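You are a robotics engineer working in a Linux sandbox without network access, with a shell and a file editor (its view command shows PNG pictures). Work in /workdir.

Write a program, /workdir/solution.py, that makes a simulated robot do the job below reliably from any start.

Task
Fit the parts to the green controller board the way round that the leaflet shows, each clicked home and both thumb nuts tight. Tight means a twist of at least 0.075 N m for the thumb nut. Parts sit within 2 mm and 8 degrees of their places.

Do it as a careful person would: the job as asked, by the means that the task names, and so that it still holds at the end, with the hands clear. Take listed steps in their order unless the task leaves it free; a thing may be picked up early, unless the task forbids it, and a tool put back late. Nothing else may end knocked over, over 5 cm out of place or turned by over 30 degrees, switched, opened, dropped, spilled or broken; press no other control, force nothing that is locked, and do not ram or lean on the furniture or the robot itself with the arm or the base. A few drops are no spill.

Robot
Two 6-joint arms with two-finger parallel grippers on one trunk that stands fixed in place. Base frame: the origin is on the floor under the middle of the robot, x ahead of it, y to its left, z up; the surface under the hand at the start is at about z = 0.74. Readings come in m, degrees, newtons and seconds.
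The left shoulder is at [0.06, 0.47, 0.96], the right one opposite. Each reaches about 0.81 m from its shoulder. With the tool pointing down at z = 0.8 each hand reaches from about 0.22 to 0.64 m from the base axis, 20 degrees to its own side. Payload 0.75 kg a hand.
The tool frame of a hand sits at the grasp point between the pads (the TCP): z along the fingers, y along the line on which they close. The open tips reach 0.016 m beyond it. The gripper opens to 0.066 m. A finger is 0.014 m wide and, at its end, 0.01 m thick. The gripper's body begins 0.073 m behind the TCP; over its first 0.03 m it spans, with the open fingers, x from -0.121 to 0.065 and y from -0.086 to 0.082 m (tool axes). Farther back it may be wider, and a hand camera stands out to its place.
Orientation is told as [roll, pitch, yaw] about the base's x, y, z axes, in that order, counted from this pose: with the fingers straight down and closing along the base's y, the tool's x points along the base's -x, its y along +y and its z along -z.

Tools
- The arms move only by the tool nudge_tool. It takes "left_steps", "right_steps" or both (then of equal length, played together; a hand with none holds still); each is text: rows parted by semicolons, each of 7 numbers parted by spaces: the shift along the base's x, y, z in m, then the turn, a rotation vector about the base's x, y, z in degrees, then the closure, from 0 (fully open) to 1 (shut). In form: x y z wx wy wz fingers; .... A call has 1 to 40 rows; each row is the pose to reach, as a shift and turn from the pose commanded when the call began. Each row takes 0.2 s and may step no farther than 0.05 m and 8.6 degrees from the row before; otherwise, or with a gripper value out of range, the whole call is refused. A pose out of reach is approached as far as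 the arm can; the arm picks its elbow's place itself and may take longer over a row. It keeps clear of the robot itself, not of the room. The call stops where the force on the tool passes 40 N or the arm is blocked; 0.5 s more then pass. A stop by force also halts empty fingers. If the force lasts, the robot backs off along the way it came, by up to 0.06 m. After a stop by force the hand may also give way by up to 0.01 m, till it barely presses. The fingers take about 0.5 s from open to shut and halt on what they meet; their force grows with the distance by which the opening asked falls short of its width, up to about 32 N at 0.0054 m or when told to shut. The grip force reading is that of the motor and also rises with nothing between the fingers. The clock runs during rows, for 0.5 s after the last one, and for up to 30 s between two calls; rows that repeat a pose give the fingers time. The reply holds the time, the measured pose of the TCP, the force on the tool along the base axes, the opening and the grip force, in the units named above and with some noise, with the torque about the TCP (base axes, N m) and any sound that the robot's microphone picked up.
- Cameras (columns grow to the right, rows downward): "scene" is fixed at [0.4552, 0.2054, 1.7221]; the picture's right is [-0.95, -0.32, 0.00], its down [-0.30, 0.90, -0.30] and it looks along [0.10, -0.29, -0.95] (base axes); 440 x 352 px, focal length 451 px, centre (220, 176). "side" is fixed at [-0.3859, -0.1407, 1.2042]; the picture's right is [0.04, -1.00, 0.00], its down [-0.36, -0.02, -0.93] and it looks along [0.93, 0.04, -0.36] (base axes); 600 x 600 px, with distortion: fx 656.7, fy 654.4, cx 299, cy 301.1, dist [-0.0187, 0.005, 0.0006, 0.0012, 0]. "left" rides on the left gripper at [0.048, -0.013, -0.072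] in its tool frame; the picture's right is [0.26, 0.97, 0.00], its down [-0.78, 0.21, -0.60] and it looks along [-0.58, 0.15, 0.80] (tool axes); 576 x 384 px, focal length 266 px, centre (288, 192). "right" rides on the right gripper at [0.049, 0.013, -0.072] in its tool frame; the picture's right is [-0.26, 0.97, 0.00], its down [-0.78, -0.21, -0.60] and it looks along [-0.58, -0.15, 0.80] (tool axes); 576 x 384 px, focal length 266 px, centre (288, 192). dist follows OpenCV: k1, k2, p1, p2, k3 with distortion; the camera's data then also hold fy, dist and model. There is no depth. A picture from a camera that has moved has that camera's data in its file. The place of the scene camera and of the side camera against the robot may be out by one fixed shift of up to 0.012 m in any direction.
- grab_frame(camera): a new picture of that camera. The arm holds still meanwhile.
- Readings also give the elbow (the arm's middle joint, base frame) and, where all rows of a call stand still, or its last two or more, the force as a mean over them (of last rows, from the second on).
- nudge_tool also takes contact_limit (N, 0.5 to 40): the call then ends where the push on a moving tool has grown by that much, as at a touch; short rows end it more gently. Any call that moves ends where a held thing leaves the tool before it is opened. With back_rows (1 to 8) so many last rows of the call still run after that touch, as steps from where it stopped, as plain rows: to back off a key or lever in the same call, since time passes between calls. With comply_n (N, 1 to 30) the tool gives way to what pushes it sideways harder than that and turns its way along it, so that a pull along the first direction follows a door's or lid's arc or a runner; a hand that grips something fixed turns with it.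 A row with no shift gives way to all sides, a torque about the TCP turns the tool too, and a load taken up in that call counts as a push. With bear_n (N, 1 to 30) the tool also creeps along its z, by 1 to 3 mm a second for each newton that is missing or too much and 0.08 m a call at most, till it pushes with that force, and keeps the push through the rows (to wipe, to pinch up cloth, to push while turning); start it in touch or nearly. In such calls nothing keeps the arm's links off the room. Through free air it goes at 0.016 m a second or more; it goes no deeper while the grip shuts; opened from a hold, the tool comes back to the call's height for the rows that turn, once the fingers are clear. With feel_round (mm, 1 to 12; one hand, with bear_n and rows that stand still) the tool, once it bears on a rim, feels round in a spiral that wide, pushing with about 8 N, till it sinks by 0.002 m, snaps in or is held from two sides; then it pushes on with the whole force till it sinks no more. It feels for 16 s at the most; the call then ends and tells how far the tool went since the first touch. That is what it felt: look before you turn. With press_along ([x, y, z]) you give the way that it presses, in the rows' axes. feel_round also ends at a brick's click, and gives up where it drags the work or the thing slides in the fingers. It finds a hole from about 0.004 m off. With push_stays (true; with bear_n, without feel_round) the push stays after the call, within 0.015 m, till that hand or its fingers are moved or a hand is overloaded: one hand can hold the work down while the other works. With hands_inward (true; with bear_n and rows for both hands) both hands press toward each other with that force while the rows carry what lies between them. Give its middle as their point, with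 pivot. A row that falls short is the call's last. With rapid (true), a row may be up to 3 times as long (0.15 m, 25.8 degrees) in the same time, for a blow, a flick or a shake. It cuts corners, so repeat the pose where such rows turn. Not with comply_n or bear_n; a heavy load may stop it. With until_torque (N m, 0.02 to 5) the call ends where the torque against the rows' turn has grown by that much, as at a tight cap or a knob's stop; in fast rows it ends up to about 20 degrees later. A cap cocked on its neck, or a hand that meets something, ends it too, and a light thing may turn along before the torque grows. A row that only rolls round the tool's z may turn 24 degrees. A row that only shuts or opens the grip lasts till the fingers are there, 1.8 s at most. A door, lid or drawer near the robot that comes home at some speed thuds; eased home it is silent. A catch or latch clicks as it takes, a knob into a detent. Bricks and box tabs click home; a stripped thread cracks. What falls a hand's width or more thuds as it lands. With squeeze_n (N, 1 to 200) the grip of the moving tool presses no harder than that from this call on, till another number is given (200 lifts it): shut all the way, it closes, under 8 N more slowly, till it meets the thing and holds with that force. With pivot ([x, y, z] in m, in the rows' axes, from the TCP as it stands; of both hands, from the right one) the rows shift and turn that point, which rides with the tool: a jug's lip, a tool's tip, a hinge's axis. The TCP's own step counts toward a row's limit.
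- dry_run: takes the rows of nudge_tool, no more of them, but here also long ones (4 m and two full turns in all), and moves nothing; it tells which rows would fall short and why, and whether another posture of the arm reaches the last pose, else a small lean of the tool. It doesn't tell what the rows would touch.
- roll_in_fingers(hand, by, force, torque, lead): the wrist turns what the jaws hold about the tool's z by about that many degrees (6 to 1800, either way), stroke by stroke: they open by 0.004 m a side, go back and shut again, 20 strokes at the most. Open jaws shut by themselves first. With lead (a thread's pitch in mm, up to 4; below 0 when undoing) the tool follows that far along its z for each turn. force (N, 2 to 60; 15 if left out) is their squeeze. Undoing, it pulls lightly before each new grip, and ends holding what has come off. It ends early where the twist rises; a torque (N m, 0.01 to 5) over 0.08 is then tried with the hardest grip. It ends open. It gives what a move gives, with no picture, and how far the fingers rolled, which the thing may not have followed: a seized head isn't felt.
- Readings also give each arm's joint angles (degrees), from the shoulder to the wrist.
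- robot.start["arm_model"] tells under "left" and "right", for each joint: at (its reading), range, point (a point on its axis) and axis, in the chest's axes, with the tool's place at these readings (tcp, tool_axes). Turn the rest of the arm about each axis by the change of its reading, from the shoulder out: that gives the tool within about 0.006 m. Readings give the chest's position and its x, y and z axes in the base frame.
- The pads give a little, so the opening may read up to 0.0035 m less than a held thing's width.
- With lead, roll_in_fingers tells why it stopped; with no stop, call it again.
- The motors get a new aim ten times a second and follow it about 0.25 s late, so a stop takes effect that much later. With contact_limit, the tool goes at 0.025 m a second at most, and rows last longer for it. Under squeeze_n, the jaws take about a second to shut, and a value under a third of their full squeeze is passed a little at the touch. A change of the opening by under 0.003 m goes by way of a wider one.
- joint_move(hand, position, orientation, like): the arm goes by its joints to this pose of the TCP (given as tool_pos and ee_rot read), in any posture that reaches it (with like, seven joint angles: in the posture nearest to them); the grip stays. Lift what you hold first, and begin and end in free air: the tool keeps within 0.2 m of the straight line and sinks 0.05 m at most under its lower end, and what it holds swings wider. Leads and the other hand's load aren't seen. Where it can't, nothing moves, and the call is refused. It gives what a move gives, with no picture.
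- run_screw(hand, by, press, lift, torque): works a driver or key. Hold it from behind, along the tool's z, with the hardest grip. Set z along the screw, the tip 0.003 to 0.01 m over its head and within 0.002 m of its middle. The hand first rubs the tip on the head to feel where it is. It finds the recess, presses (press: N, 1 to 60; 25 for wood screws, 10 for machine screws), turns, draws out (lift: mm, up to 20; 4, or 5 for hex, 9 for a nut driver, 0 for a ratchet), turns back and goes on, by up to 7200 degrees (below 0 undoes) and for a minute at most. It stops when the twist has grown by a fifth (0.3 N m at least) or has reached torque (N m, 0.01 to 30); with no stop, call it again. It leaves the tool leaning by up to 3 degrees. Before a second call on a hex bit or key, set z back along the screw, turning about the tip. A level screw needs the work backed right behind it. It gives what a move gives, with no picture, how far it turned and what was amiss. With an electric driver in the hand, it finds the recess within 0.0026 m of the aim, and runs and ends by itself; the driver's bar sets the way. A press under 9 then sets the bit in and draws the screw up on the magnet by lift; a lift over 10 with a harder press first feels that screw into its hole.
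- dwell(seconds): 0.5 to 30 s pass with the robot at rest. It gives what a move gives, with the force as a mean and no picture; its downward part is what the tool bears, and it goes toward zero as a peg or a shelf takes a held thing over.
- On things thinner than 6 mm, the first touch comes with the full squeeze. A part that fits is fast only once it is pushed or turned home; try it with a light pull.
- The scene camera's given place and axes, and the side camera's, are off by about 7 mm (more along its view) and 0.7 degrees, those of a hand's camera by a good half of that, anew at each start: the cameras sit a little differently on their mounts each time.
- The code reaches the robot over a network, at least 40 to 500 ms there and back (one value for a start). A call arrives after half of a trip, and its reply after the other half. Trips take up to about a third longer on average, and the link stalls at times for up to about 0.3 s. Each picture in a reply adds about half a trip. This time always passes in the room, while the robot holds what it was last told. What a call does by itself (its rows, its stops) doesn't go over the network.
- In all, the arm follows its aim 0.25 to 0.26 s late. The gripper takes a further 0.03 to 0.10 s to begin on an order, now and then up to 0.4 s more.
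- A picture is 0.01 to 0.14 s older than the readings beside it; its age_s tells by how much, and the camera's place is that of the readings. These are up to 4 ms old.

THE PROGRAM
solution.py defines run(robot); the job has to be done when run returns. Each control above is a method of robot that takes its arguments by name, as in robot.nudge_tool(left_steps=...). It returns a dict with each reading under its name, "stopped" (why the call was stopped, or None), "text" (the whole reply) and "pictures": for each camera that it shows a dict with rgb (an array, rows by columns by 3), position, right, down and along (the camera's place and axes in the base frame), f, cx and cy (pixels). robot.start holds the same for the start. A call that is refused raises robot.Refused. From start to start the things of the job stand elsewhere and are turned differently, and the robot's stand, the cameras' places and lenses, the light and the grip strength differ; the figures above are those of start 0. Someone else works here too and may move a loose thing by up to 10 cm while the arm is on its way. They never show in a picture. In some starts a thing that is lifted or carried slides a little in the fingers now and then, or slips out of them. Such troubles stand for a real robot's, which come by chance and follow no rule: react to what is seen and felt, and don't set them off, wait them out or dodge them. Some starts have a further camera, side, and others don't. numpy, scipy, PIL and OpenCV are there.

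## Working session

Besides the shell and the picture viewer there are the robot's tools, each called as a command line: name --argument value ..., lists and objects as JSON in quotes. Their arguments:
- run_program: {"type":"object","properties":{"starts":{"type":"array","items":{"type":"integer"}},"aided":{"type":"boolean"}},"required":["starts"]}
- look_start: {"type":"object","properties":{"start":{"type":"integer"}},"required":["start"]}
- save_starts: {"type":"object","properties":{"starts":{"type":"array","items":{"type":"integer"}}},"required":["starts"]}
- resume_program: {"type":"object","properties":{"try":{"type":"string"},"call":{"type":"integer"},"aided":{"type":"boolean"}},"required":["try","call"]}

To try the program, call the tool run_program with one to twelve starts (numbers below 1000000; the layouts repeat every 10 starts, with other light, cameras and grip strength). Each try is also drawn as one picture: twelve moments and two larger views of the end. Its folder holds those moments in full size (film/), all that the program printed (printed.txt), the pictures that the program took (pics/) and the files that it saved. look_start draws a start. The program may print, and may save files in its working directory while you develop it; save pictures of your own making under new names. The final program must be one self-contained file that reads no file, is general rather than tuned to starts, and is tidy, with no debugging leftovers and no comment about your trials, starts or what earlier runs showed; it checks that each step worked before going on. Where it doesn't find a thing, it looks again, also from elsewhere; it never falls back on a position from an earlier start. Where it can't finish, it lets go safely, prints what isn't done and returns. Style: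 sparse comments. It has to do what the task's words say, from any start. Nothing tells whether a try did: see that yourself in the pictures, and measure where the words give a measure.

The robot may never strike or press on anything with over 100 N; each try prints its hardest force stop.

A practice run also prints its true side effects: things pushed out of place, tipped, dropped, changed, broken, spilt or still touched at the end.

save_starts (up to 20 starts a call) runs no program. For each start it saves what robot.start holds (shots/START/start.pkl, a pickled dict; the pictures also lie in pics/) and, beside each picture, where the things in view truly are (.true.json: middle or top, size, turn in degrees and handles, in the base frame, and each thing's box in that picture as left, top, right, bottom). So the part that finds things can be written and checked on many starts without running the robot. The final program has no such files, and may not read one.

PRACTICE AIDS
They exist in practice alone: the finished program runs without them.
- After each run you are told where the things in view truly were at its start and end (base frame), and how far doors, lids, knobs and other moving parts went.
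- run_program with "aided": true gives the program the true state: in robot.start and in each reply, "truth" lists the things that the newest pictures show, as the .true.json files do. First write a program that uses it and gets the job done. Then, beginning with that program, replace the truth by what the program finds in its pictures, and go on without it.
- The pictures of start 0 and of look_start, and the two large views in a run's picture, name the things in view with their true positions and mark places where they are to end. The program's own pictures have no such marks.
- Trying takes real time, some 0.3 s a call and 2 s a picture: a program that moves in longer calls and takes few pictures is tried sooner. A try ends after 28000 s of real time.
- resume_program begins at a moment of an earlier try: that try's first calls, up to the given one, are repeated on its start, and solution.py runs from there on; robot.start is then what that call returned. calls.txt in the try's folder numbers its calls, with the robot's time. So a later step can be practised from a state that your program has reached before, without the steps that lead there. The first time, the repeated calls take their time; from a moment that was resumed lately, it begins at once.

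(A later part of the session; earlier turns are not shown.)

```bash
cd /workdir && cat src/survey.py src/scene.py
```

```text
from scene import *

FIELD = level_grid(400, 2)[45:265]
# Inward turns and leans of a hand that looks for the board.
SCANS = [((30, 10), (45, -10), (60, 10)), ((60, -10), (45, 10), (30, -10)), ((35, 30), (55, 30), (75, 10))]


def leaflet_frame(offset, yaw):
    return pose(rz(yaw) @ LEAFLET_LEAN, (0, offset, TABLE - BOARD_TOP))


def find_leaflet(views, board):
    """The leaflet as a box: the leaning plane behind the board on which the pictures agree best."""
    def texture(view):
        logs, clear = np.log(view.image().mean(2) + 10), np.float32(cv2.erode(view.clear, np.ones((9, 9))))
        detail = blur(logs, 1.5) - blur(logs * clear, 7) / (blur(clear, 7) + 1e-6)
        return np.tanh(detail * 5) * clear

    textures = [(inv(board) @ view.camera, texture(view)) for view in views]
    u, v = np.meshgrid(np.arange(-420, 421, 6.0), np.arange(46, 280, 6.0))
    sheet = np.dstack([u, 0 * u, v])

    def agreement(plane):
        points = apply(leaflet_frame(*plane), sheet)
        seen = np.array([sample(image, project(camera, points), cv2.BORDER_CONSTANT) for camera, image in textures])
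        return (seen.sum(0) ** 2 - (seen ** 2).sum(0)).sum() / ((seen ** 2).sum() + 10)

    plane = max(product(range(60, 220, 6), range(-28, 29, 4)), key=agreement)
    for step in (2, 0.7):
        plane = max(plane + step * level_grid(2, 1)[..., :2].reshape(-1, 2) * (1, 0.5), key=agreement)
    frame = board @ leaflet_frame(*plane)
    flats = [laid_flat(view, view.camera, apply(frame, sheet), 2) for view in views]
    green = sum((greenness(rgb) > 0.15) * usable for rgb, usable in flats) / (sum(usable for _, usable in flats) + 0.5)
    printed = u[0, (green > 0.5).sum(0) >= 4]
    if agreement(plane) < 0.3 or len(printed) < 15:
        return None
    first, last = printed[0] - 30, printed[-1] + 30
    return frame, (min(first, last - 440), 0, 0), (max(last, first + 440), 100, 300)


def thingness(view, points):
    """How much each point of the table looks like a small thing, and how well it is seen."""
    rgb, usable = laid_flat(view, view.camera, points, 0.4)
    usable = cv2.erode(usable, np.ones((3, 3)))
    tint, edges = np.dsplit(features(np.float32(rgb)) * usable[..., None], 2)
    plain = cv2.medianBlur(np.uint8(norm(tint, axis=2) * 255 + (1 - usable) * 40), 31) < 60
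    colour = norm(blur(tint, 2) - blur(tint, 10), axis=2)
    corners = blur(norm(edges, axis=2), 3.5) - norm(blur(edges, 3.5), axis=2)
    return (0.5 * colour + corners) * plain, blur(usable, 4) ** 3


def best_views(views, point, count):
    def worth(view):
        share = view.shows(project(view.camera, point + level_grid(20, 10))).mean()
        return share ** 3 / max(norm(view.camera[:3, 3] - point), 120)

    views = sorted(views, key=worth, reverse=True)[:count]
    return [view for view in views if worth(view) >= 0.4 * worth(views[0])]


def upright(names):
    return [(name, pose(None, (0, 0, TABLE))) for name in names]


def lying(names):
    return [(name, rest) for name in names for rest in attitudes(SHAPES[name], TABLE) if tilt(rest) > 1]


def identify(point, views, kinds):
    """The part that best explains what the views show at a point, or None. Kinds are names with poses."""
    views = best_views(views, point, 3)
    patches, guesses = [Patch(view, view.camera, point, 75, 1.5) for view in views[:2]], []
    for name, rest in kinds:
        shape = SHAPES[name]
        T = shifted(rest, (point - apply(rest, shape.centre)) * (1, 1, 0))
        trials = best_turn(shape, T, patches, level_grid(4 + 0.6 * shape.radius, 1.5), (0, 0, 1),
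                           turns(shape, T, min(36, 800 / shape.radius)))
        guesses.append((name, max(trials, key=score_of)))
    guesses.sort(key=lambda guess: -guess[1].score)
    patches, found = [Patch(view, view.camera, point, 75, 0.8) for view in views], []
    for name, guess in guesses[:3]:
        shape = SHAPES[name]
        if guess.share > 0.1 and guess.score > 0.5 * guesses[0][1].score:
            for angle in turns(shape, guess.T, 90 if shape.radius < 18 else 180):
                T = turned(guess.T, apply(guess.T, shape.centre), (0, 0, angle))
                found.append(Part(name, *refine(shape, T, patches, level_grid(4, 0.4), steps=(14, 7))))
    best = max(found, key=score_of, default=None)
    return best if best and best.share > 0.38 and best.score > 0.12 * best.shape.radius ** 2 else None


def spot_on_board(name, board, views):
    """The part, in any attitude, if the views show it lying on the board."""
    shape, matches = SHAPES[name], []
    rests = attitudes(shape, BOARD_TOP + 3)
    for point in apply(board, [(x, y, 10) for x in (-74, 0, 74) for y in (-34, 34)]):
        patches = [Patch(view, view.camera, point, 55 + shape.radius, 1.1) for view in best_views(views, point, 2)]
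        matches.append(max(rough_matches(shape, point, patches, rests, 39), key=score_of))
    parts = [identify(apply(match.T, shape.centre), views, [(name, rest) for rest in rests])
             for match in sorted(matches, key=score_of)[-3:]]
    parts = [part for part in parts if part and part.score > 0.25 * shape.radius ** 2
             and (np.abs(apply(inv(board), part.centre)[:2]) < (112, 70)).all()]
    return max(parts, key=score_of, default=None)


class Surveyor(Scene):
    def wake(self):
        """Lift both hands clear of the table."""
        for hand in self.hands * 4:
            if norm((hand.tool - self.perch(hand))[:3, 3]) > 40:
                try:
                    hand.jump(hand.solve(self.perch(hand)))
                except Setback:
                    pass
        for hand in self.hands:
            hand.grip(OPEN)

    def scan(self, hand, turn, lean):
        self.travel(hand, self.perch(hand, turn, 350, lean))
        return hand.look()

    def find_board(self):
        views, unknown = {hand: [] for hand in self.hands}, self.hands
        for ways in SCANS:
            spots = []
            for hand in self.hands:
                views[hand] += [self.scan(hand, *way) for way in ways]
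                spots += [spot_board(view) for view in views[hand][-len(ways):]]
            unknown = [hand for hand in unknown if not find_fingers(hand, views[hand])]
            if unknown and ways is SCANS[0]:
                continue
            for _, board in sorted(spots, key=lambda spot: -spot[0])[:4]:
                hand = min(self.hands, key=lambda hand: norm(board[:3, 3] - SHOULDER[hand.side]))
                try:
                    self.study_board(hand, board, views[hand])
                    self.main, self.helper = hand, self.hands[1 - self.hands.index(hand)]
                    return
                except Setback:
                    self.board, hand.sightings, hand.offsets = None, [], np.zeros(6)
        raise Setback('the board was not found')

    def study_board(self, hand, guess, views):
        """Find the board and the leaflet exactly, and with them the arm's errors."""
        far = self.look_at(hand, guess[:3, 3], 330, floor=HIGH, spins=(0,), leans=(0, -10, 10, 20))
        score, board = spot_board(far) if far else (0, None)
        if score < 0.5:
            raise Setback('no board is there')
        if board[:2, 1] @ board[:2, 3] < 0:
            board = board @ pose(rz(180))
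        self.board, self.leaflet = board, (board @ leaflet_frame(20, 0), (-450, 0, 0), (450, 100, 300))
        view = self.look_at(hand, apply(board, (0, -10, 0)), 215) or far
        score, seen = spot_board(view)
        for turn in (0, 180):
            found = register(view, seen @ pose(rz(turn)), 12)
            if found:
                break
        else:
            raise Setback('the print on the board was not made out')
        hand.sightings = [(view.joints, found[1])]
        self.board = calibrate(hand, seen @ pose(rz(turn)), True)
        self.leaflet = (self.board @ leaflet_frame(55, 0), (-450, 0, 0), (450, 100, 300))
        views = views + [far, view]
        back = heading(self.board[:3, 1])
        for x, y, distance, yaw, lean in ((50, 0, 200, 0, 0), (-30, 0, 220, 10, 10), (70, -20, 150, -60, 0),
                                          (-50, -10, 160, 40, 25), (40, -30, 150, 90, -12), (0, -20, 140, -20, 10)):
            point = apply(self.board, (x, y, 0))
            spin = wrap(heading(hand.outward(point)) - back - yaw)
            view = self.look_at(hand, point, distance, spins=(spin, spin / 2), leans=(lean, lean + 12, lean + 25))
            found = view and register(view, self.board, 8 if len(hand.sightings) < 3 else 4)
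            if found:
                views.append(view)
                hand.sightings.append((view.joints, found[1]))
                self.board = calibrate(hand, self.board, True)
        if len(hand.sightings) < 4:
            raise Setback('the board was seen from too few sides')
        self.leaflet = find_leaflet(views, self.board) or self.leaflet

    def field(self):
        return apply(self.board, FIELD) * (1, 1, 0) + (0, 0, TABLE + 12)

    def observe(self, views, names=None, faintest=0.2):
        """Bring the list of loose parts up to date with what the views show of the table."""
        names = names or sorted({step.name for step in STEPS if step not in self.placed})
        points, kinds = self.field(), upright(names) + lying(sorted(self.upset.intersection(names)))
        views = [view.without([BEAM, self.leaflet]) for view in views]
        board = [(self.board, (-118, -76, -22), (118, 76, -19)), (self.board, (-110, -68, -3), (110, 68, 3))]
        board += [part.box for part in self.fitted]
        marks, covers = np.array([thingness(view.without(board), points) for view in views]).swapaxes(0, 1)
        marks, cover = (marks * covers).sum(0) / (covers.sum(0) + 0.3), covers.sum(0)
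        self.seen += cover
        peaks = ndimage.maximum_filter(marks, 13)
        for part in list(self.loose):
            cell = np.unravel_index(norm(points - part.centre, axis=2).argmin(), cover.shape)
            if cover[cell] > 0.9 and peaks[cell] < 0.06:
                self.lose(part)
        spots = (marks == peaks) & (marks > faintest)
        for point in points[spots][np.argsort(-marks[spots])]:
            if all(part.distance(point) > 12 for part in self.loose):
                part = identify(point, views, kinds)
                if part and all(other.distance(part.centre) > 3 for other in self.loose):
                    self.loose.append(part)
                    if part.share > 0.55 and part.score > 0.3 * part.shape.radius ** 2:
                        self.ground.append(part.centre[:2])

    def lose(self, part):
        self.loose = [other for other in self.loose if other is not part]
        self.seen = np.minimum(self.seen, norm(self.field() - part.centre, axis=2) / 100 - 1.3)

    def doubt(self, part):
        """Forget a part that a closer look did not bear out, and be wary of finding it there again."""
        self.doubts.append(part)
        self.lose(part)

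    def doubted(self, part):
        return sum(other.name == part.name and norm(other.centre - part.centre) < 15 for other in self.doubts)

    def look_round(self, aims, spins=range(-150, 151, 30)):
        views = []
        for point in aims:
            for hand in sorted(self.hands, key=lambda hand: hand is not self.main):
                view = hand.sightings and self.look_at(hand, point, 240, spins=spins)
                if view:
                    views.append(view)
                    break
        return views

    def survey(self):
        aims = [(200, -10), (190, -170), (0, -130), (0, -230), (-190, -170), (-190, -10)]
        self.observe(self.look_round([apply(self.board, (x, y, -10)) for x, y in aims]))

    def search_board(self, name):
        """Look whether a part has come to lie on the board."""
        views = [self.look_at(self.main, apply(self.board, (x, 0, 0)), 170) for x in (-75, 0, 75)]
        part = any(views) and spot_on_board(name, self.board, [view.without(self.things()) for view in views if view])
        if part:
            part.score = np.inf
            self.loose.append(part)

    def seek(self, name):
        """Look over the least known parts of the table until parts of this kind turn up; returns them."""
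        points, views = self.field(), []
        x, y = FIELD[..., 0], FIELD[..., 1]
        behind = apply(inv(self.leaflet[0]), points)[..., 1] > -15
        likely = (np.abs(x) < 360) & (y > -280) & (points[..., 0] > 175) & ~(behind & (y > 60))
        likely &= np.maximum(np.abs(x) - 122, np.abs(y) - 80) > 0
        for attempt in range(24):
            parts = [part for part in self.loose if part.name == name and self.doubted(part) <= 1 + attempt // 6]
            if parts:
                return [part for part in parts if part.score >= 0.4 * max(map(score_of, parts))]
            if attempt % 7 == 6:
                self.upset.add(name)
                self.search_board(name)
                continue
            need = blur(np.float32(likely * np.exp(-1.5 * self.seen)), 25)
            aim = points[np.unravel_index((need * likely).argmax(), need.shape)]
            spins = [(spin + 90 * attempt + 180) % 360 - 180 for spin in (-30, 0, 30)]
            fresh = self.look_round([aim], spins) or self.look_round([aim])
            self.seen = self.seen + 0.7 * (norm(points - aim, axis=2) < 60)
            if fresh:
                views = views[-1:] + fresh
                self.observe(views)
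                self.observe(views, [name], 0.08)
        raise Setback('no %s was found' % name)
from hand import *

# The leaflet's order, with each part's seat in the board's frame.
Step = namedtuple('Step', 'name x y z')
STEPS = [Step(*step) for step in (
    ('driver', -84, 47, 2.5), ('driver', -44, 47, 2.5), ('driver', -4, 47, 2.5), ('relay', 42, 47, 2.5),
    ('relay', 88, 47, 2.5), ('processor', -72, 2, 2.5), ('radio', -16, 2, 2.5), ('display', 62, -2, 2.5),
    ('nut', 29, -2, 17), ('nut', 95, -2, 17), ('wide terminal', -82, -48, 0), ('narrow terminal', -34, -48, 0),
    ('fuse', 18, -48, 0), ('knob', 78, -48, 7))]
POSTS = [(step.x, step.y) for step in STEPS if step.name in ('nut', 'knob')]
CARRY, HIGH, BENCH = 845.0, 1060.0, 445.0
LEAFLET_LEAN = rotation((-27, 0, 0))
BEAM = (pose(), (-200, -600, TABLE), (155, 600, 912))
OVERHANG = 198.0  # a part nearer than this may stand under the edge of the robot's beam
BODY = np.vstack([box_skin(*corners, step) for *corners, step in (
    ((-23, -79, -100), (23, 79, -73), 14), ((-121, -38, -130), (65, 38, -73), 14),
    ((40, -23, -70), (58, 23, -62), 16), ((-35, -35, -240), (35, 35, -140), 35))])


@lru_cache(1000)
def finger_points(width):
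    ends = np.array([finger(sign, width, 88)[0].reshape(2, 4, 3) for sign in (1, -1)])
    return np.linspace(ends[:, 0], ends[:, 1], 18).reshape(-1, 3)


def near_beam(T):
    return (apply(T, np.vstack([BODY, finger_points(OPEN)])) - BEAM[2])[:, [0, 2]].max(1).min() < 45


class Part:
    def __init__(self, name, T, score=0.0, share=1.0):
        self.name, self.shape, self.T, self.score, self.share = name, SHAPES[name], T, score, share
        self.home, self.tries, self.turned = False, 0, 0

    @property
    def box(self):
        return self.T, self.shape.low, self.shape.high

    @property
    def fallen(self):
        return tilt(self.T) > 1 or self.T[2, 3] > TABLE + 8

    def distance(self, point):
        return self.shape.distance(apply(inv(self.T), [point]))[0]

    @property
    def centre(self):
        return apply(self.T, self.shape.centre)


class Scene:
    """What is known of the room, and moves that keep clear of it."""

    def __init__(self, robot):
        self.hands = [Hand(robot, side) for side in ('left', 'right')]
        self.board = self.leaflet = self.active = None
        self.loose, self.placed, self.ground, self.seen = [], {}, [], 0
        self.trying, self.failures, self.doubts, self.upset = pose(), [], [], set()

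    @property
    def fitted(self):
        return list(self.placed.values())

    def things(self, skip=None):
        """Boxes round all that stands on the table or the board."""
        posts = [(self.board, (x - 3.5, y - 3.5, 0), (x + 3.5, y + 3.5, 19)) for x, y in POSTS]
        return [self.leaflet] + posts + [part.box for part in self.loose + self.fitted if part is not skip]

    def boxes(self, skip=None):
        boxes = [(pose(), (-2000, -2000, 0), (2000, 2000, TABLE)), BEAM]
        if self.board is not None:
            boxes += [(self.board, (-120, -78, -30), (120, 78, -18)), (self.board, (-110, -68, -30), (110, 68, 2))]
            boxes += self.things(skip)
        return boxes

    def gauge(self, skip=None, table=True):
        """A function that tells how far some points keep from everything but skip."""
        frames, lows, highs = (np.array(column, float) for column in zip(*self.boxes(skip)[0 if table else 1:]))
        frames = inv(frames)
        turns = frames[:, :3, :3].transpose(1, 0, 2).reshape(-1, 3)
        origins = (frames[:, :3, 3] - (lows + highs) / 2).T[..., None]
        halves = (highs - lows).T[..., None] / 2

        def gap(points):
            off = np.abs((turns @ points.T).reshape(3, len(frames), -1) + origins) - halves
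            return (np.sqrt((off.clip(0) ** 2).sum(0)) + off.max(0).clip(None, 0)).min()
        return gap

    def raised(self, hand, T, z):
        U = lifted(T, max(0, z - T[2, 3]))
        for _ in range(60):
            if hand.reaches(U):
                break
            U = shifted(U, -4 * hand.outward(U[:3, 3]))
        return hand.solve(U)

    def tucked(self, hand, T, z):
        out = hand.outward(T[:3, 3])
        return hand.solve(tool_pose(SHOULDER[hand.side] * (1, 1, 0) + 330 * out + (0, 0, z), heading(out)))

    def route(self, hand, T):
        """Joint aims that take the hand, and what it holds, to T over everything."""
        A, gap = hand.pose_at(hand.aim), self.gauge()
        points = np.vstack([BODY, finger_points(hand.width)])
        if hand.load:
            points = np.vstack([points, apply(hand.load.T, box_skin(*hand.load.box[1:], 12))])
        ends = [hand.aim, hand.solve(T)]
        room = min(12, *(gap(apply(hand.pose_at(q), points)) - 2 for q in ends))
        low = [[]] if min(A[2, 3], T[2, 3]) > CARRY - 5 or np.abs(ends[1] - ends[0])[:5].max() < 4 else []
        over = [[self.raised(hand, U, z) for U in (A, T)] for z in (CARRY, 870, 930, HIGH)]
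        around = [[over[1][0], self.tucked(hand, A, z), self.tucked(hand, T, z), over[1][1]] for z in (950, HIGH)]
        for between in low + over + around:
            way = [ends[0], *between, ends[1]]
            poses = [hand.pose_at(q) for a, b in zip(way, way[1:]) for q in np.linspace(a, b, int(max(abs(b - a)) / 3) + 2)]
            if all(gap(apply(U, points)) > room for U in poses):
                if not any(map(near_beam, poses)) or hand.passes(way[1:]):
                    return way[1:]
        raise Setback('no clear way')

    def travel(self, hand, T):
        if self.active not in (None, hand):
            self.park(self.active)
        self.active, self.trying = hand, T
        way = self.route(hand, T)
        if hand.tool[2, 3] < CARRY - 10 and len(way) > 1:
            hand.line(hand.pose_at(way.pop(0)))
        last = way.pop() if T[2, 3] < CARRY - 10 and len(way) > 1 else None
        eased = [a + share * (b - a) for a, b in zip([hand.aim] + way, way) for share in (0.04, 1)]
        hand.sweep(eased, hold=2 if last is None else 0)
        if last is not None:
            hand.line(T, hold=2)

    def lift(self, hand):
        if hand.tool[2, 3] < CARRY - 10:
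            under = hand.load and OVERHANG - apply(hand.tool @ hand.load.T, hand.load.shape.corners)[:, 0].min()
            if under and under > 0:
                hand.line(shifted(hand.tool, (under, 0, 4)), 6)
            hand.line(hand.pose_at(self.raised(hand, hand.tool, CARRY)))

    def perch(self, hand, turn=30, span=220, lean=0):
        """A pose high over everything, with the arm turned inward."""
        yaw = turn if hand.side == 'right' else -turn
        return tool_pose(SHOULDER[hand.side] * (1, 1, 0) + rz(yaw) @ (span, 0, HIGH), yaw, lean)

    def room(self, gap, T, points):
        """How far the points of a tool at T keep from things and from the sides of the bench."""
        points = apply(T, points)
        if self.board is None:
            return gap(points)
        return min(gap(points), BENCH - np.abs(apply(inv(self.board), points)[:, 0]).max())

    def allowed(self, hand, T):
        """Whether the robot will come down on a pose; close to its own frame it has to be asked."""
        return not near_beam(T) or hand.passes([self.raised(hand, shifted(T, (-6, 0, 0)), z) for z in (HIGH, 930, CARRY, 0)])

    def wariness(self, T):
        """The cost of trying again at a pose where something has gone wrong."""
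        return sum(4 * np.exp(-(norm(rotvec(T @ inv(U))) / 20) ** 2) for U in self.failures if norm((T - U)[:2, 3]) < 40)

    def park(self, hand):
        self.active = hand
        self.travel(hand, self.perch(hand))
        self.active = None

    def viewpoint(self, hand, point, distance, spins=range(-150, 151, 30), leans=range(-15, 46, 15), slant=11, floor=0):
        """A pose from which the hand's camera sees the point at about this slant, clear of the fingers, or None."""
        choices = []
        for lean, spin, aside, stretch in product(leans, spins, (14, 24), (1, 1.2, 1.5, 1.9)):
            R = tool_pose((0, 0, 0), heading(hand.outward(point)), lean)[:3, :3] @ rz(spin)
            sight = ry(-aside)[:, 2]
            T = pose(R, point - R @ (hand.mount[:3, 3] + distance * stretch * sight))
            off = abs(np.degrees(np.arccos(-(R @ sight)[2])) - slant)
            cost = stretch + (max(0, off - 11) / 25) ** 2 + np.abs(hand.solve(T) - hand.aim).max() / 400
            T = lifted(T, max(0, floor - T[2, 3]))
            choices.append((cost + abs(lean) / 200 + self.wariness(T), T))
        gap, points = self.gauge(), np.vstack([BODY, finger_points(OPEN)])
        for _, T in sorted(choices, key=lambda choice: choice[0]):
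            sight = np.linspace(point + (0, 0, 40), (T @ hand.mount)[:3, 3], 12)[2:]
            if hand.reaches(T) and self.room(gap, T, points) > 16 and gap(sight) > 14 and self.allowed(hand, T):
                return T
        return None

    def look_at(self, hand, point, distance, **choices):
        T = self.viewpoint(hand, point, distance, **choices)
        if T is None:
            return None
        self.travel(hand, T)
        return hand.look()
```

```bash
cd /workdir && cat src/plan.py src/hand.py
```

```text
from survey import *

# For each kind of part: the heights between which it is gripped, how far it goes in,
# and the height and opening at which the fingertips can press it home.
Fit = namedtuple('Fit', 'tips top depth face straddle')
FITS = {'driver': Fit(13.2, 22, 6, 22, 0), 'relay': Fit(15, 26, 7, 31, 0), 'processor': Fit(6.3, 10.9, 6, 11.1, 0),
        'radio': Fit(6.3, 10.1, 6, 10.1, 11), 'display': Fit(4.2, 10.1, 6, 10.1, 27), 'nut': Fit(6.5, 13, 2, 13, 0),
        'wide terminal': Fit(11, 21, 8, 23, 0), 'narrow terminal': Fit(11, 21, 8, 23, 0),
        'fuse': Fit(12.5, 22, 10, 22, 0), 'knob': Fit(5, 15, 12, 17, 0)}
PAD = np.array([(x, 0, 15.6 - up) for up in np.arange(0, 16, 0.5) for x in np.arange(-7, 12, 0.2)
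                if -1.5 - 0.36 * up <= x <= 8.2 + 0.2 * up])
LEANS = (3, *range(-48, 55, 6))
Grasp = namedtuple('Grasp', 'hold width cost')
Choice = namedtuple('Choice', 'cost grasp place')
Plan = namedtuple('Plan', 'cost hand grasp start goal final')
cost_of = attrgetter('cost')


def lean_of(hold):
    """The lean of the tool at which a part that it holds so is upright."""
    return heading((-hold[2, 2], -hold[2, 0]))


def gripped(name):
    """The corners of the solids that lie between the pads."""
    return np.vstack([corners for corners, *_ in SHAPES[name].solids
                      if corners[:, 2].max() > FITS[name].tips and corners[:, 2].min() < FITS[name].top])


def pads_at(yaw, lean, point, span):
    """The tool's pose with its tips at the point's height and the lowest span of its pads centred on it."""
    pad = apply(tool_pose((0, 0, 0), 0, lean), PAD)
    low = pad[:, 2].min()
    return tool_pose(point - rz(yaw) @ (pad[pad[:, 2] < low + span, 0].mean(), 0, low), yaw, lean)


@lru_cache(None)
def grasps(name):
    """Poses of the tool in the part's frame, with the pads flat on two opposite faces."""
    fit, corners, found = FITS[name], gripped(name), []
    middle = (corners.max(0) + corners.min(0))[:2] / 2
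    for yaw, lean in product(range(0, SHAPES[name].period or 1, 90), LEANS):
        by_ends = fit.top < 11 and yaw % 180 > 0
        tips = 4.2 if by_ends else fit.tips  # at a card's ends no socket is in the fingers' way
        hold, width = pads_at(yaw, lean, np.r_[middle, tips], fit.top - tips), np.ptp((corners @ rz(yaw))[:, 1])
        if name == 'nut' and 0 <= lean <= 6:
            hold = shifted(hold, 1.3 * hold[:3, 0])  # nearer to the axis about which the wrist rolls
        if width < 50:
            found.append(Grasp(hold, width, (lean / 25) ** 2 + by_ends * (width / 20) ** 2))
    return found


def makeshift_grasps(part):
    """Ways to take a part up by its main solid, however it lies; also askew, for the pads will square it."""
    shape, choices = part.shape, []
    body, corners = apply(part.T, shape.solids[0][0]), apply(part.T, shape.corners)
    middle = body.mean(0)
    tips = max(middle[2] - 5.5, corners[:, 2].min() + 3)
    for turn in range(0, 360, 90 if shape.period else 10):
        axis = part.T[:3, :3] @ rz(turn)[0]
        yaw = heading(axis) - 90
        length, width, _ = 2 * np.abs((corners - middle) @ rz(yaw)).max(0)
        if abs(axis[2]) > (0.7 if shape.period else 0.1) or width > 52:
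            continue
        most = max(heading((width, length)) - 20, 25) if shape.period else 1
        for lean, higher, aside in product(range(-48, 55, 3), (0, 2.5), (0, -7, 7) if length > 35 else (0,)):
            point = np.r_[middle[:2], tips + higher] + rz(yaw)[:, 0] * aside
            grasp = Grasp(inv(part.T) @ pads_at(yaw, lean, point, 8), width, 0)
            cost = (lean / 30) ** 2 + (axis[2] / 0.2) ** 2 + (width / 25) ** 2 + higher / 2 + abs(aside) / 3
            cost += letting_go(shape, grasp).cost
            for skew in range(-45, 46, 5):
                spread = (width + 16 * abs(np.sin(np.radians(skew)))) / np.cos(np.radians(skew))
                if abs(skew) <= most and spread < OPEN - 6 and cost < np.inf:
                    place = shifted(pose(rz(skew)) @ shifted(part.T, -point), point)
                    choices.append(Choice(cost + 8 * (skew / most) ** 2, grasp._replace(width=spread), place))
    return choices


def presses(name):
    fit, shape = FITS[name], SHAPES[name]
    middle = np.array([2 * (name == 'driver'), 0, fit.face])
    return [Grasp(pads_at(yaw, lean, middle, 0.4), fit.straddle, (lean / 20) ** 2)
            for yaw, lean in product(range(0, shape.period or 1, 180 if fit.straddle else 90), LEANS)]


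def letting_go(shape, grasp):
    """A pose in which to let go of a part over a level, as upright and as low as the gripper allows."""
    upright, choices = lean_of(grasp.hold), []
    for lean in np.unique(np.clip(upright, -np.arange(30, 91, 5), np.arange(30, 91, 5))):
        tool = tool_pose((0, 0, 0), heading(grasp.hold[:3, 1]) - 90, lean)
        T = tool @ inv(grasp.hold)
        foot = apply(T, shape.corners)[:, 2].min()
        floor = min(foot, apply(tool, BODY)[:, 2].min() - 7, apply(tool, finger_points(grasp.width))[:, 2].min() - 1.5)
        if foot - floor < 25:
            choices.append(Choice(((upright - lean) / 6) ** 2 + (foot - floor) / 4, grasp,
                                  shifted(T, -np.r_[apply(T, shape.centre)[:2], floor])))
    return min(choices, key=cost_of, default=Choice(np.inf, grasp, pose()))


def strain(hand, T):
    """How awkward it is for the arm to come down on each pose; infinite if it can't."""
    _, _, elbow, _, pitch, roll = hand.solve(T).T
    cost = ((49 - elbow).clip(0) / 9) ** 2 + ((30 - pitch).clip(0) / 10) ** 2 + (roll / 300) ** 2
    return np.where(hand.reaches(T) & hand.reaches(lifted(T, 35)), cost, np.inf)


class Planner(Surveyor):
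    def hindrance(self, gap, T, width):
        """How tight or doubtful it is for the tool to come down on a pose; infinite if it would touch something."""
        fingers = body = np.inf
        for U in (T, lifted(T, 15), lifted(T, 35)):
            fingers = min(fingers, self.room(gap, U, finger_points(min(round(width) + 8, OPEN))))
            body = min(body, self.room(gap, U, BODY))
            if fingers < 1 or body < 4:
                return np.inf
        return (2.5 / fingers) ** 2 + (12 / body) ** 2 + self.wariness(T)

    def choose(self, hand, gap, shape, place, grasp):
        """The cost of a grasp on an upright part at a place, which may count as turned by its symmetry."""
        places = np.array([place @ pose(rz(turn)) for turn in shape.alike])
        costs = strain(hand, places @ grasp.hold) + grasp.cost
        best = Choice(np.inf, grasp, place)
        for i in np.argsort(costs):
            if costs[i] + 0.5 < best.cost:
                cost = costs[i] + self.hindrance(gap, places[i] @ grasp.hold, grasp.width)
                if cost < best.cost and self.allowed(hand, places[i] @ grasp.hold):
                    best = Choice(cost, grasp, places[i])
        return best

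    def fits(self, part, seat):
        """The cost of each grasp at the seat. The flatter the camera sees the part, the less exactly."""
        gap, choices = self.gauge(part), []
        for grasp in grasps(part.name):
            fit, lean = self.choose(self.main, gap, part.shape, seat, grasp), lean_of(grasp.hold)
            more = (lean / 4) ** 4 if part.name == 'nut' else np.tan(np.radians(27 + lean)) ** 2
            choices.append(fit._replace(cost=fit.cost + more))
        return choices

    def picks(self, hand, part):
        """The easiest few ways, unlike each other, for a hand to take up a part that is only to be moved."""
        gap, choices, best = self.gauge(part), makeshift_grasps(part), []
        if not choices:
            return best
        tools = np.array([choice.place @ choice.grasp.hold for choice in choices])
        costs, checked = strain(hand, tools) + [choice.cost for choice in choices], set()
        while len(best) < 8 and costs.min() < (best[0].cost + 8 if best else np.inf):
            i = costs.argmin()
            if i not in checked:
                checked.add(i)
                costs[i] += self.hindrance(gap, tools[i], choices[i].grasp.width)
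                continue
            if self.allowed(hand, tools[i]):
                best.append(choices[i]._replace(cost=costs[i]))
            costs[norm((tools - tools[i])[:, :3, :3], axis=(1, 2)) < 0.3] = np.inf
        return best

    def plan(self, part, seat):
        """The easiest next move of a part: to its seat, or first to a free spot on the table."""
        gap, fits = self.gauge(part), self.fits(part, seat)
        best = Plan(np.inf, self.main, None, None, None, False)
        for fit in sorted(fits, key=cost_of):
            if fit.cost < best.cost and not part.fallen:
                pick = self.choose(self.main, gap, part.shape, part.T, fit.grasp._replace(cost=fit.cost))
                best = min(best, Plan(pick.cost, self.main, fit.grasp, pick.place, fit.place, True), key=cost_of)
        for hand, toll in ((self.main, 5), (self.helper, 9)):
            if min(fits, key=cost_of).cost + toll < best.cost:
                staged = self.staging(part, hand, self.picks(hand, part), fits)
                best = min(best, staged._replace(cost=staged.cost + toll), key=cost_of)
        return best

    def spots(self, part):
        """Free places that are surely on the table, each with a cost."""
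        corners = apply(self.board, [(x, y, 0) for x in (-115, 115) for y in (-75, 75)])[:, :2]
        hull, gap = ConvexHull(np.vstack([corners, *self.ground])).equations, self.gauge(part, table=False)
        for spot in self.field()[::12, ::12][self.seen[::12, ::12] > 0.5] * (1, 1, 0) + (0, 0, TABLE):
            free = gap(spot[None] + (0, 0, 5)) - part.shape.radius * (2 if part.fallen else 1)
            if free > 10 and (hull[:, :2] @ spot[:2] + hull[:, 2]).max() < 0 and spot[0] > BEAM[2][0] + 130:
                yield spot, (30 if part.fallen else 10) / free + norm(spot - part.centre) / 500

    def staging(self, part, hand, picks, fits):
        """The best way for a hand to leave a part on the table, where the main hand can take it up for a fit."""
        best = Plan(np.inf, hand, None, None, None, False)
        picks = [(pick, letting_go(part.shape, pick.grasp)) for pick in picks]
        fits = [(fit, pose(rz(turn)) @ fit.grasp.hold) for fit in sorted(fits, key=cost_of)[:12]
                for turn in range(0, 360, part.shape.period or 45)]
        spots = [(pose(rz(yaw), spot), cost) for spot, cost in self.spots(part) for yaw in range(0, 360, 20)]
        if not picks or not spots:
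            return best
        places, bounds = map(np.array, zip(*spots))
        firsts = np.array([max(pick.cost, end.cost) + strain(hand, places @ end.place @ pick.grasp.hold)
                           for pick, end in picks])
        seconds = np.array([fit.cost + strain(self.main, places @ hold) for fit, hold in fits])
        bounds += firsts.min(0) + seconds.min(0)
        gap = self.gauge(part)
        for i in np.argsort(bounds)[:400]:
            if bounds[i] + 0.7 < best.cost:
                (pick, end), (fit, hold) = picks[firsts[:, i].argmin()], fits[seconds[:, i].argmin()]
                A, B = places[i] @ end.place @ pick.grasp.hold, places[i] @ hold
                cost = bounds[i] + self.hindrance(gap, A, pick.grasp.width) + self.hindrance(gap, B, fit.grasp.width)
                if cost < best.cost and self.allowed(hand, A) and self.allowed(self.main, B):
                    best = Plan(cost, hand, pick.grasp, pick.place, places[i] @ end.place, False)
        return best
from board import *

OPEN = 66.0
JOINT_RANGE = np.array([[-120, -60, 22, -85, 14, -170], [120, 69, 160, 85, 122, 170]])
STIFFNESS = np.array([3, 6, 6, 1, 3, 0.5])  # N m a degree


class Setback(Exception):
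    """A step did not work as planned."""


class Hand:
    """One arm with its gripper and camera. Poses are true ones, unless called command or reading."""

    def __init__(self, robot, side):
        self.robot, self.side, self.reply = robot, side, robot.start
        self.offsets, self.mount_shift, self.sightings = np.zeros(6), np.zeros(6), []
        self.closure, self.way, self.load, self.snapped = 0.0, np.ones(6), None, False
        self.take_stock()

    def take_stock(self):
        self.command, self.aim = self.reading, self.joints

    @property
    def reading(self):
        turn = Rotation.from_euler('xyz', self.reply[self.side + '_ee_rot'], degrees=True).as_matrix()
        return pose(turn @ DOWN, np.array(self.reply[self.side + '_tool_pos']) * 1000)

    @property
    def joints(self):
        return inverse(self.side, self.reading)

    @property
    def tool(self):
        return self.pose_at(self.joints)

    @property
    def mount(self):
        return remount(self.side, self.mount_shift)

    @property
    def width(self):
        return self.reply[self.side + '_gripper_width'] * 1000

    @property
    def force(self):
        return np.array(self.reply.get(self.side + '_mean force', self.reply[self.side + '_force']))

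    def call(self, control, **arguments):
        """Use a control, and keep track of whether a part was last heard to snap in or to pop out."""
        try:
            self.reply = getattr(self.robot, control)(**arguments)
        except self.robot.Refused as refusal:
            raise Setback(refusal) from None
        for line in re.findall('^heard.*', self.reply['text'], re.MULTILINE):
            for sound in re.findall('snap|click|pop', line):
                self.snapped = sound != 'pop'

    def pose_at(self, q):
        return forward(self.side, q + self.offsets)

    def solve(self, T):
        return inverse(self.side, T) - self.offsets

    def reaches(self, T):
        q = self.solve(T)
        return ((q > JOINT_RANGE[0]) & (q < JOINT_RANGE[1])).all(-1)

    def outward(self, point):
        d = (point - SHOULDER[self.side]) * (1, 1, 0)
        return d / norm(d)

    def lead(self, q):
        """How far each joint's command must lead it to overcome friction on the way to q."""
        self.way = np.where(np.abs(q - self.aim) > (0.05, 0.02, 0.3, 0.1, 0.05, 0.1), np.sign(q - self.aim), self.way)
        self.aim = q
        span = norm((forward(self.side, q)[:3, 3] - SHOULDER[self.side])[:2])
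        return np.where(self.way > 0, (0.12, -0.25, 0.1, 0.15, 0.15, 0.15),
                        (-0.12, -min(0.3 + 0.0045 * span, 2.9), -0.65, -0.15, -0.2, -0.15))

    def rows(self, commands):
        return [np.r_[(T - self.command)[:3, 3] / 1000, rotvec(T @ inv(self.command)), self.closure] for T in commands]

    def steps(self, rows):
        return {self.side + '_steps': ';'.join(' '.join('%.6f' % v for v in row) for row in rows)}

    def passes(self, aims):
        """Whether the robot would go through these joint aims without meeting its own frame."""
        way = [q for a, b in zip([self.aim] + aims, aims) for q in np.linspace(a, b, 40 // len(aims) + 1)[1:]]
        rows = self.rows([forward(self.side, q) for q in way])
        for before, row in zip(rows, rows[1:]):
            if norm(row[3:6] - before[3:6]) > 180:
                row[3:6] *= 1 - 360 / norm(row[3:6])
        return not re.search('body|no clear posture', self.robot.dry_run(**self.steps(rows))['text'])

    def send(self, commands, **options):
        for first in range(0, len(commands), 40):
            batch = commands[first:first + 40]
            self.call('nudge_tool', **self.steps(self.rows(batch)), **options)
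            self.command = batch[-1]
            if self.reply['stopped'] or 'out of reach' in self.reply['text']:
                reason = self.reply['stopped'] or 'out of reach'
                self.jump(self.joints)
                raise Setback('the arm stopped short: %s' % reason)

    def jump(self, q):
        """Go by the robot's own joint move, which also tells exactly where the command is."""
        command = forward(self.side, q)
        angles = Rotation.from_matrix(command[:3, :3] @ DOWN).as_euler('xyz', degrees=True)
        self.take_stock()
        self.call('joint_move', hand=self.side, position=list(command[:3, 3] / 1000), orientation=list(angles))
        self.take_stock()
        if self.reply['stopped']:
            raise Setback('the arm stopped short: %s' % self.reply['stopped'])
        self.command = command

    def sweep(self, aims, hold=0, **options):
        """Turn the joints through the aims."""
        commands, a = [], inverse(self.side, self.command)
        for q in aims:
            b = q + self.lead(q)
            fine = [forward(self.side, joints) for joints in np.linspace(a, b, 11)]
            steps = np.array([untwist(inv(A) @ B) for A, B in zip(fine, fine[1:])])
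            count = int(10 * max(norm(steps[:, :3], axis=1).max() / 42, norm(steps[:, 3:], axis=1).max() / 8)) + 1
            commands += [forward(self.side, joints) for joints in np.linspace(a, b, count + 1)[1:]]
            a = b
        self.send(commands + commands[-1:] * hold, **options)

    def straight(self, A, B, pace=15):
        """Joint aims along the straight way from pose A to pose B."""
        shift, turn = (B - A)[:3, 3], rotvec(B @ inv(A))
        count = int(max(norm(shift) / pace, norm(turn) / 6)) + 1
        shares = np.r_[[0.1 / count] if norm(shift) > 8 else [], np.arange(1, count + 1) / count]
        return [self.solve(pose(rotation(turn * s) @ A[:3, :3], A[:3, 3] + shift * s)) for s in shares]

    def line(self, T, pace=15, **options):
        self.sweep(self.straight(self.pose_at(self.aim), T, pace), **options)

    def rise(self, height):
        self.line(lifted(self.pose_at(self.aim), height))

    def glide(self, T, gain=0.0, push=0.0):
        """Go on to T with the lead that the joints have now, and push down with push newtons more.

        The waist and elbow stick in a descent, so the other joints make up the tool's error, by gain.
        """
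        J, free, trim = jacobian(self.side, self.aim)[:3], [1, 3, 4], np.zeros(6)
        error = (self.pose_at(self.aim) - self.tool)[:3, 3]
        trim[free] = np.linalg.solve(J[:, free].T @ J[:, free] + 0.3 * np.eye(3), J[:, free].T @ error)
        trim = gain * trim.clip(-1.5, 1.5) - np.degrees(J[2]) / 1000 * push / STIFFNESS
        start, q = inverse(self.side, self.command), self.solve(T)
        change, self.aim = q - self.aim + trim, q
        self.send([forward(self.side, start + share * change) for share in (0.5, 1, 1)])

    def descend(self, T, tolerance=1.1, tries=3):
        """Come down on T in steady strokes, each joint's friction taken up first; returns what is missing."""
        for again in range(tries):
            if again:
                self.line(lifted(T, 30))
            self.sweep([self.solve(lifted(T, height)) + (0, 0, -bend, 0, bend, 0)
                        for height, bend in ((37, 2), (31, 0.5), (23, 0))], hold=1)
            for height, gain in ((14, 1), (6, 0.6), (0, 0.5)):
                self.glide(lifted(T, height), gain)
            error = (T - self.tool)[:3, 3]
            if norm(error * (1, 1, 0.5)) < tolerance:
                break
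        return error

    def rest(self):
        """Move the command to the middle of the joints' friction, so that the arm stops creeping."""
        q = self.joints
        sag = (0, 0.0023 * norm((self.tool[:3, 3] - SHOULDER[self.side])[:2]), 0.28, 0, 0, 0)
        self.send([forward(self.side, a) for a in np.linspace(inverse(self.side, self.command), q - sag, 4)[1:]])
        self.aim = q

    def spin(self, angle, **options):
        """Roll the wrist alone to this angle."""
        start = inverse(self.side, self.command)
        rolls = np.linspace(start[5], angle, int(abs(angle - start[5]) / 22) + 2)[1:]
        for batch in np.array_split(rolls, int(abs(angle - start[5]) / 165) + 1):
            self.send([forward(self.side, np.r_[start[:5], roll]) for roll in batch], **options)
        self.aim = np.r_[self.aim[:5], angle]

    def meets_twist(self, angle, torque):
        """Roll the wrist towards this angle; true if it is stopped by that torque."""
        try:
            self.spin(angle, until_torque=torque)
        except Setback as stop:
            if 'torque' not in str(stop):
                raise
            return True
        return False

    def grip(self, width, **options):
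        self.closure = float(np.clip(1 - width / OPEN, 0, 1))
        self.send([self.command] * 3, **options)

    def look(self):
        return View(self, self.robot.grab_frame(camera=self.side)['pictures'][self.side], self.width)
```

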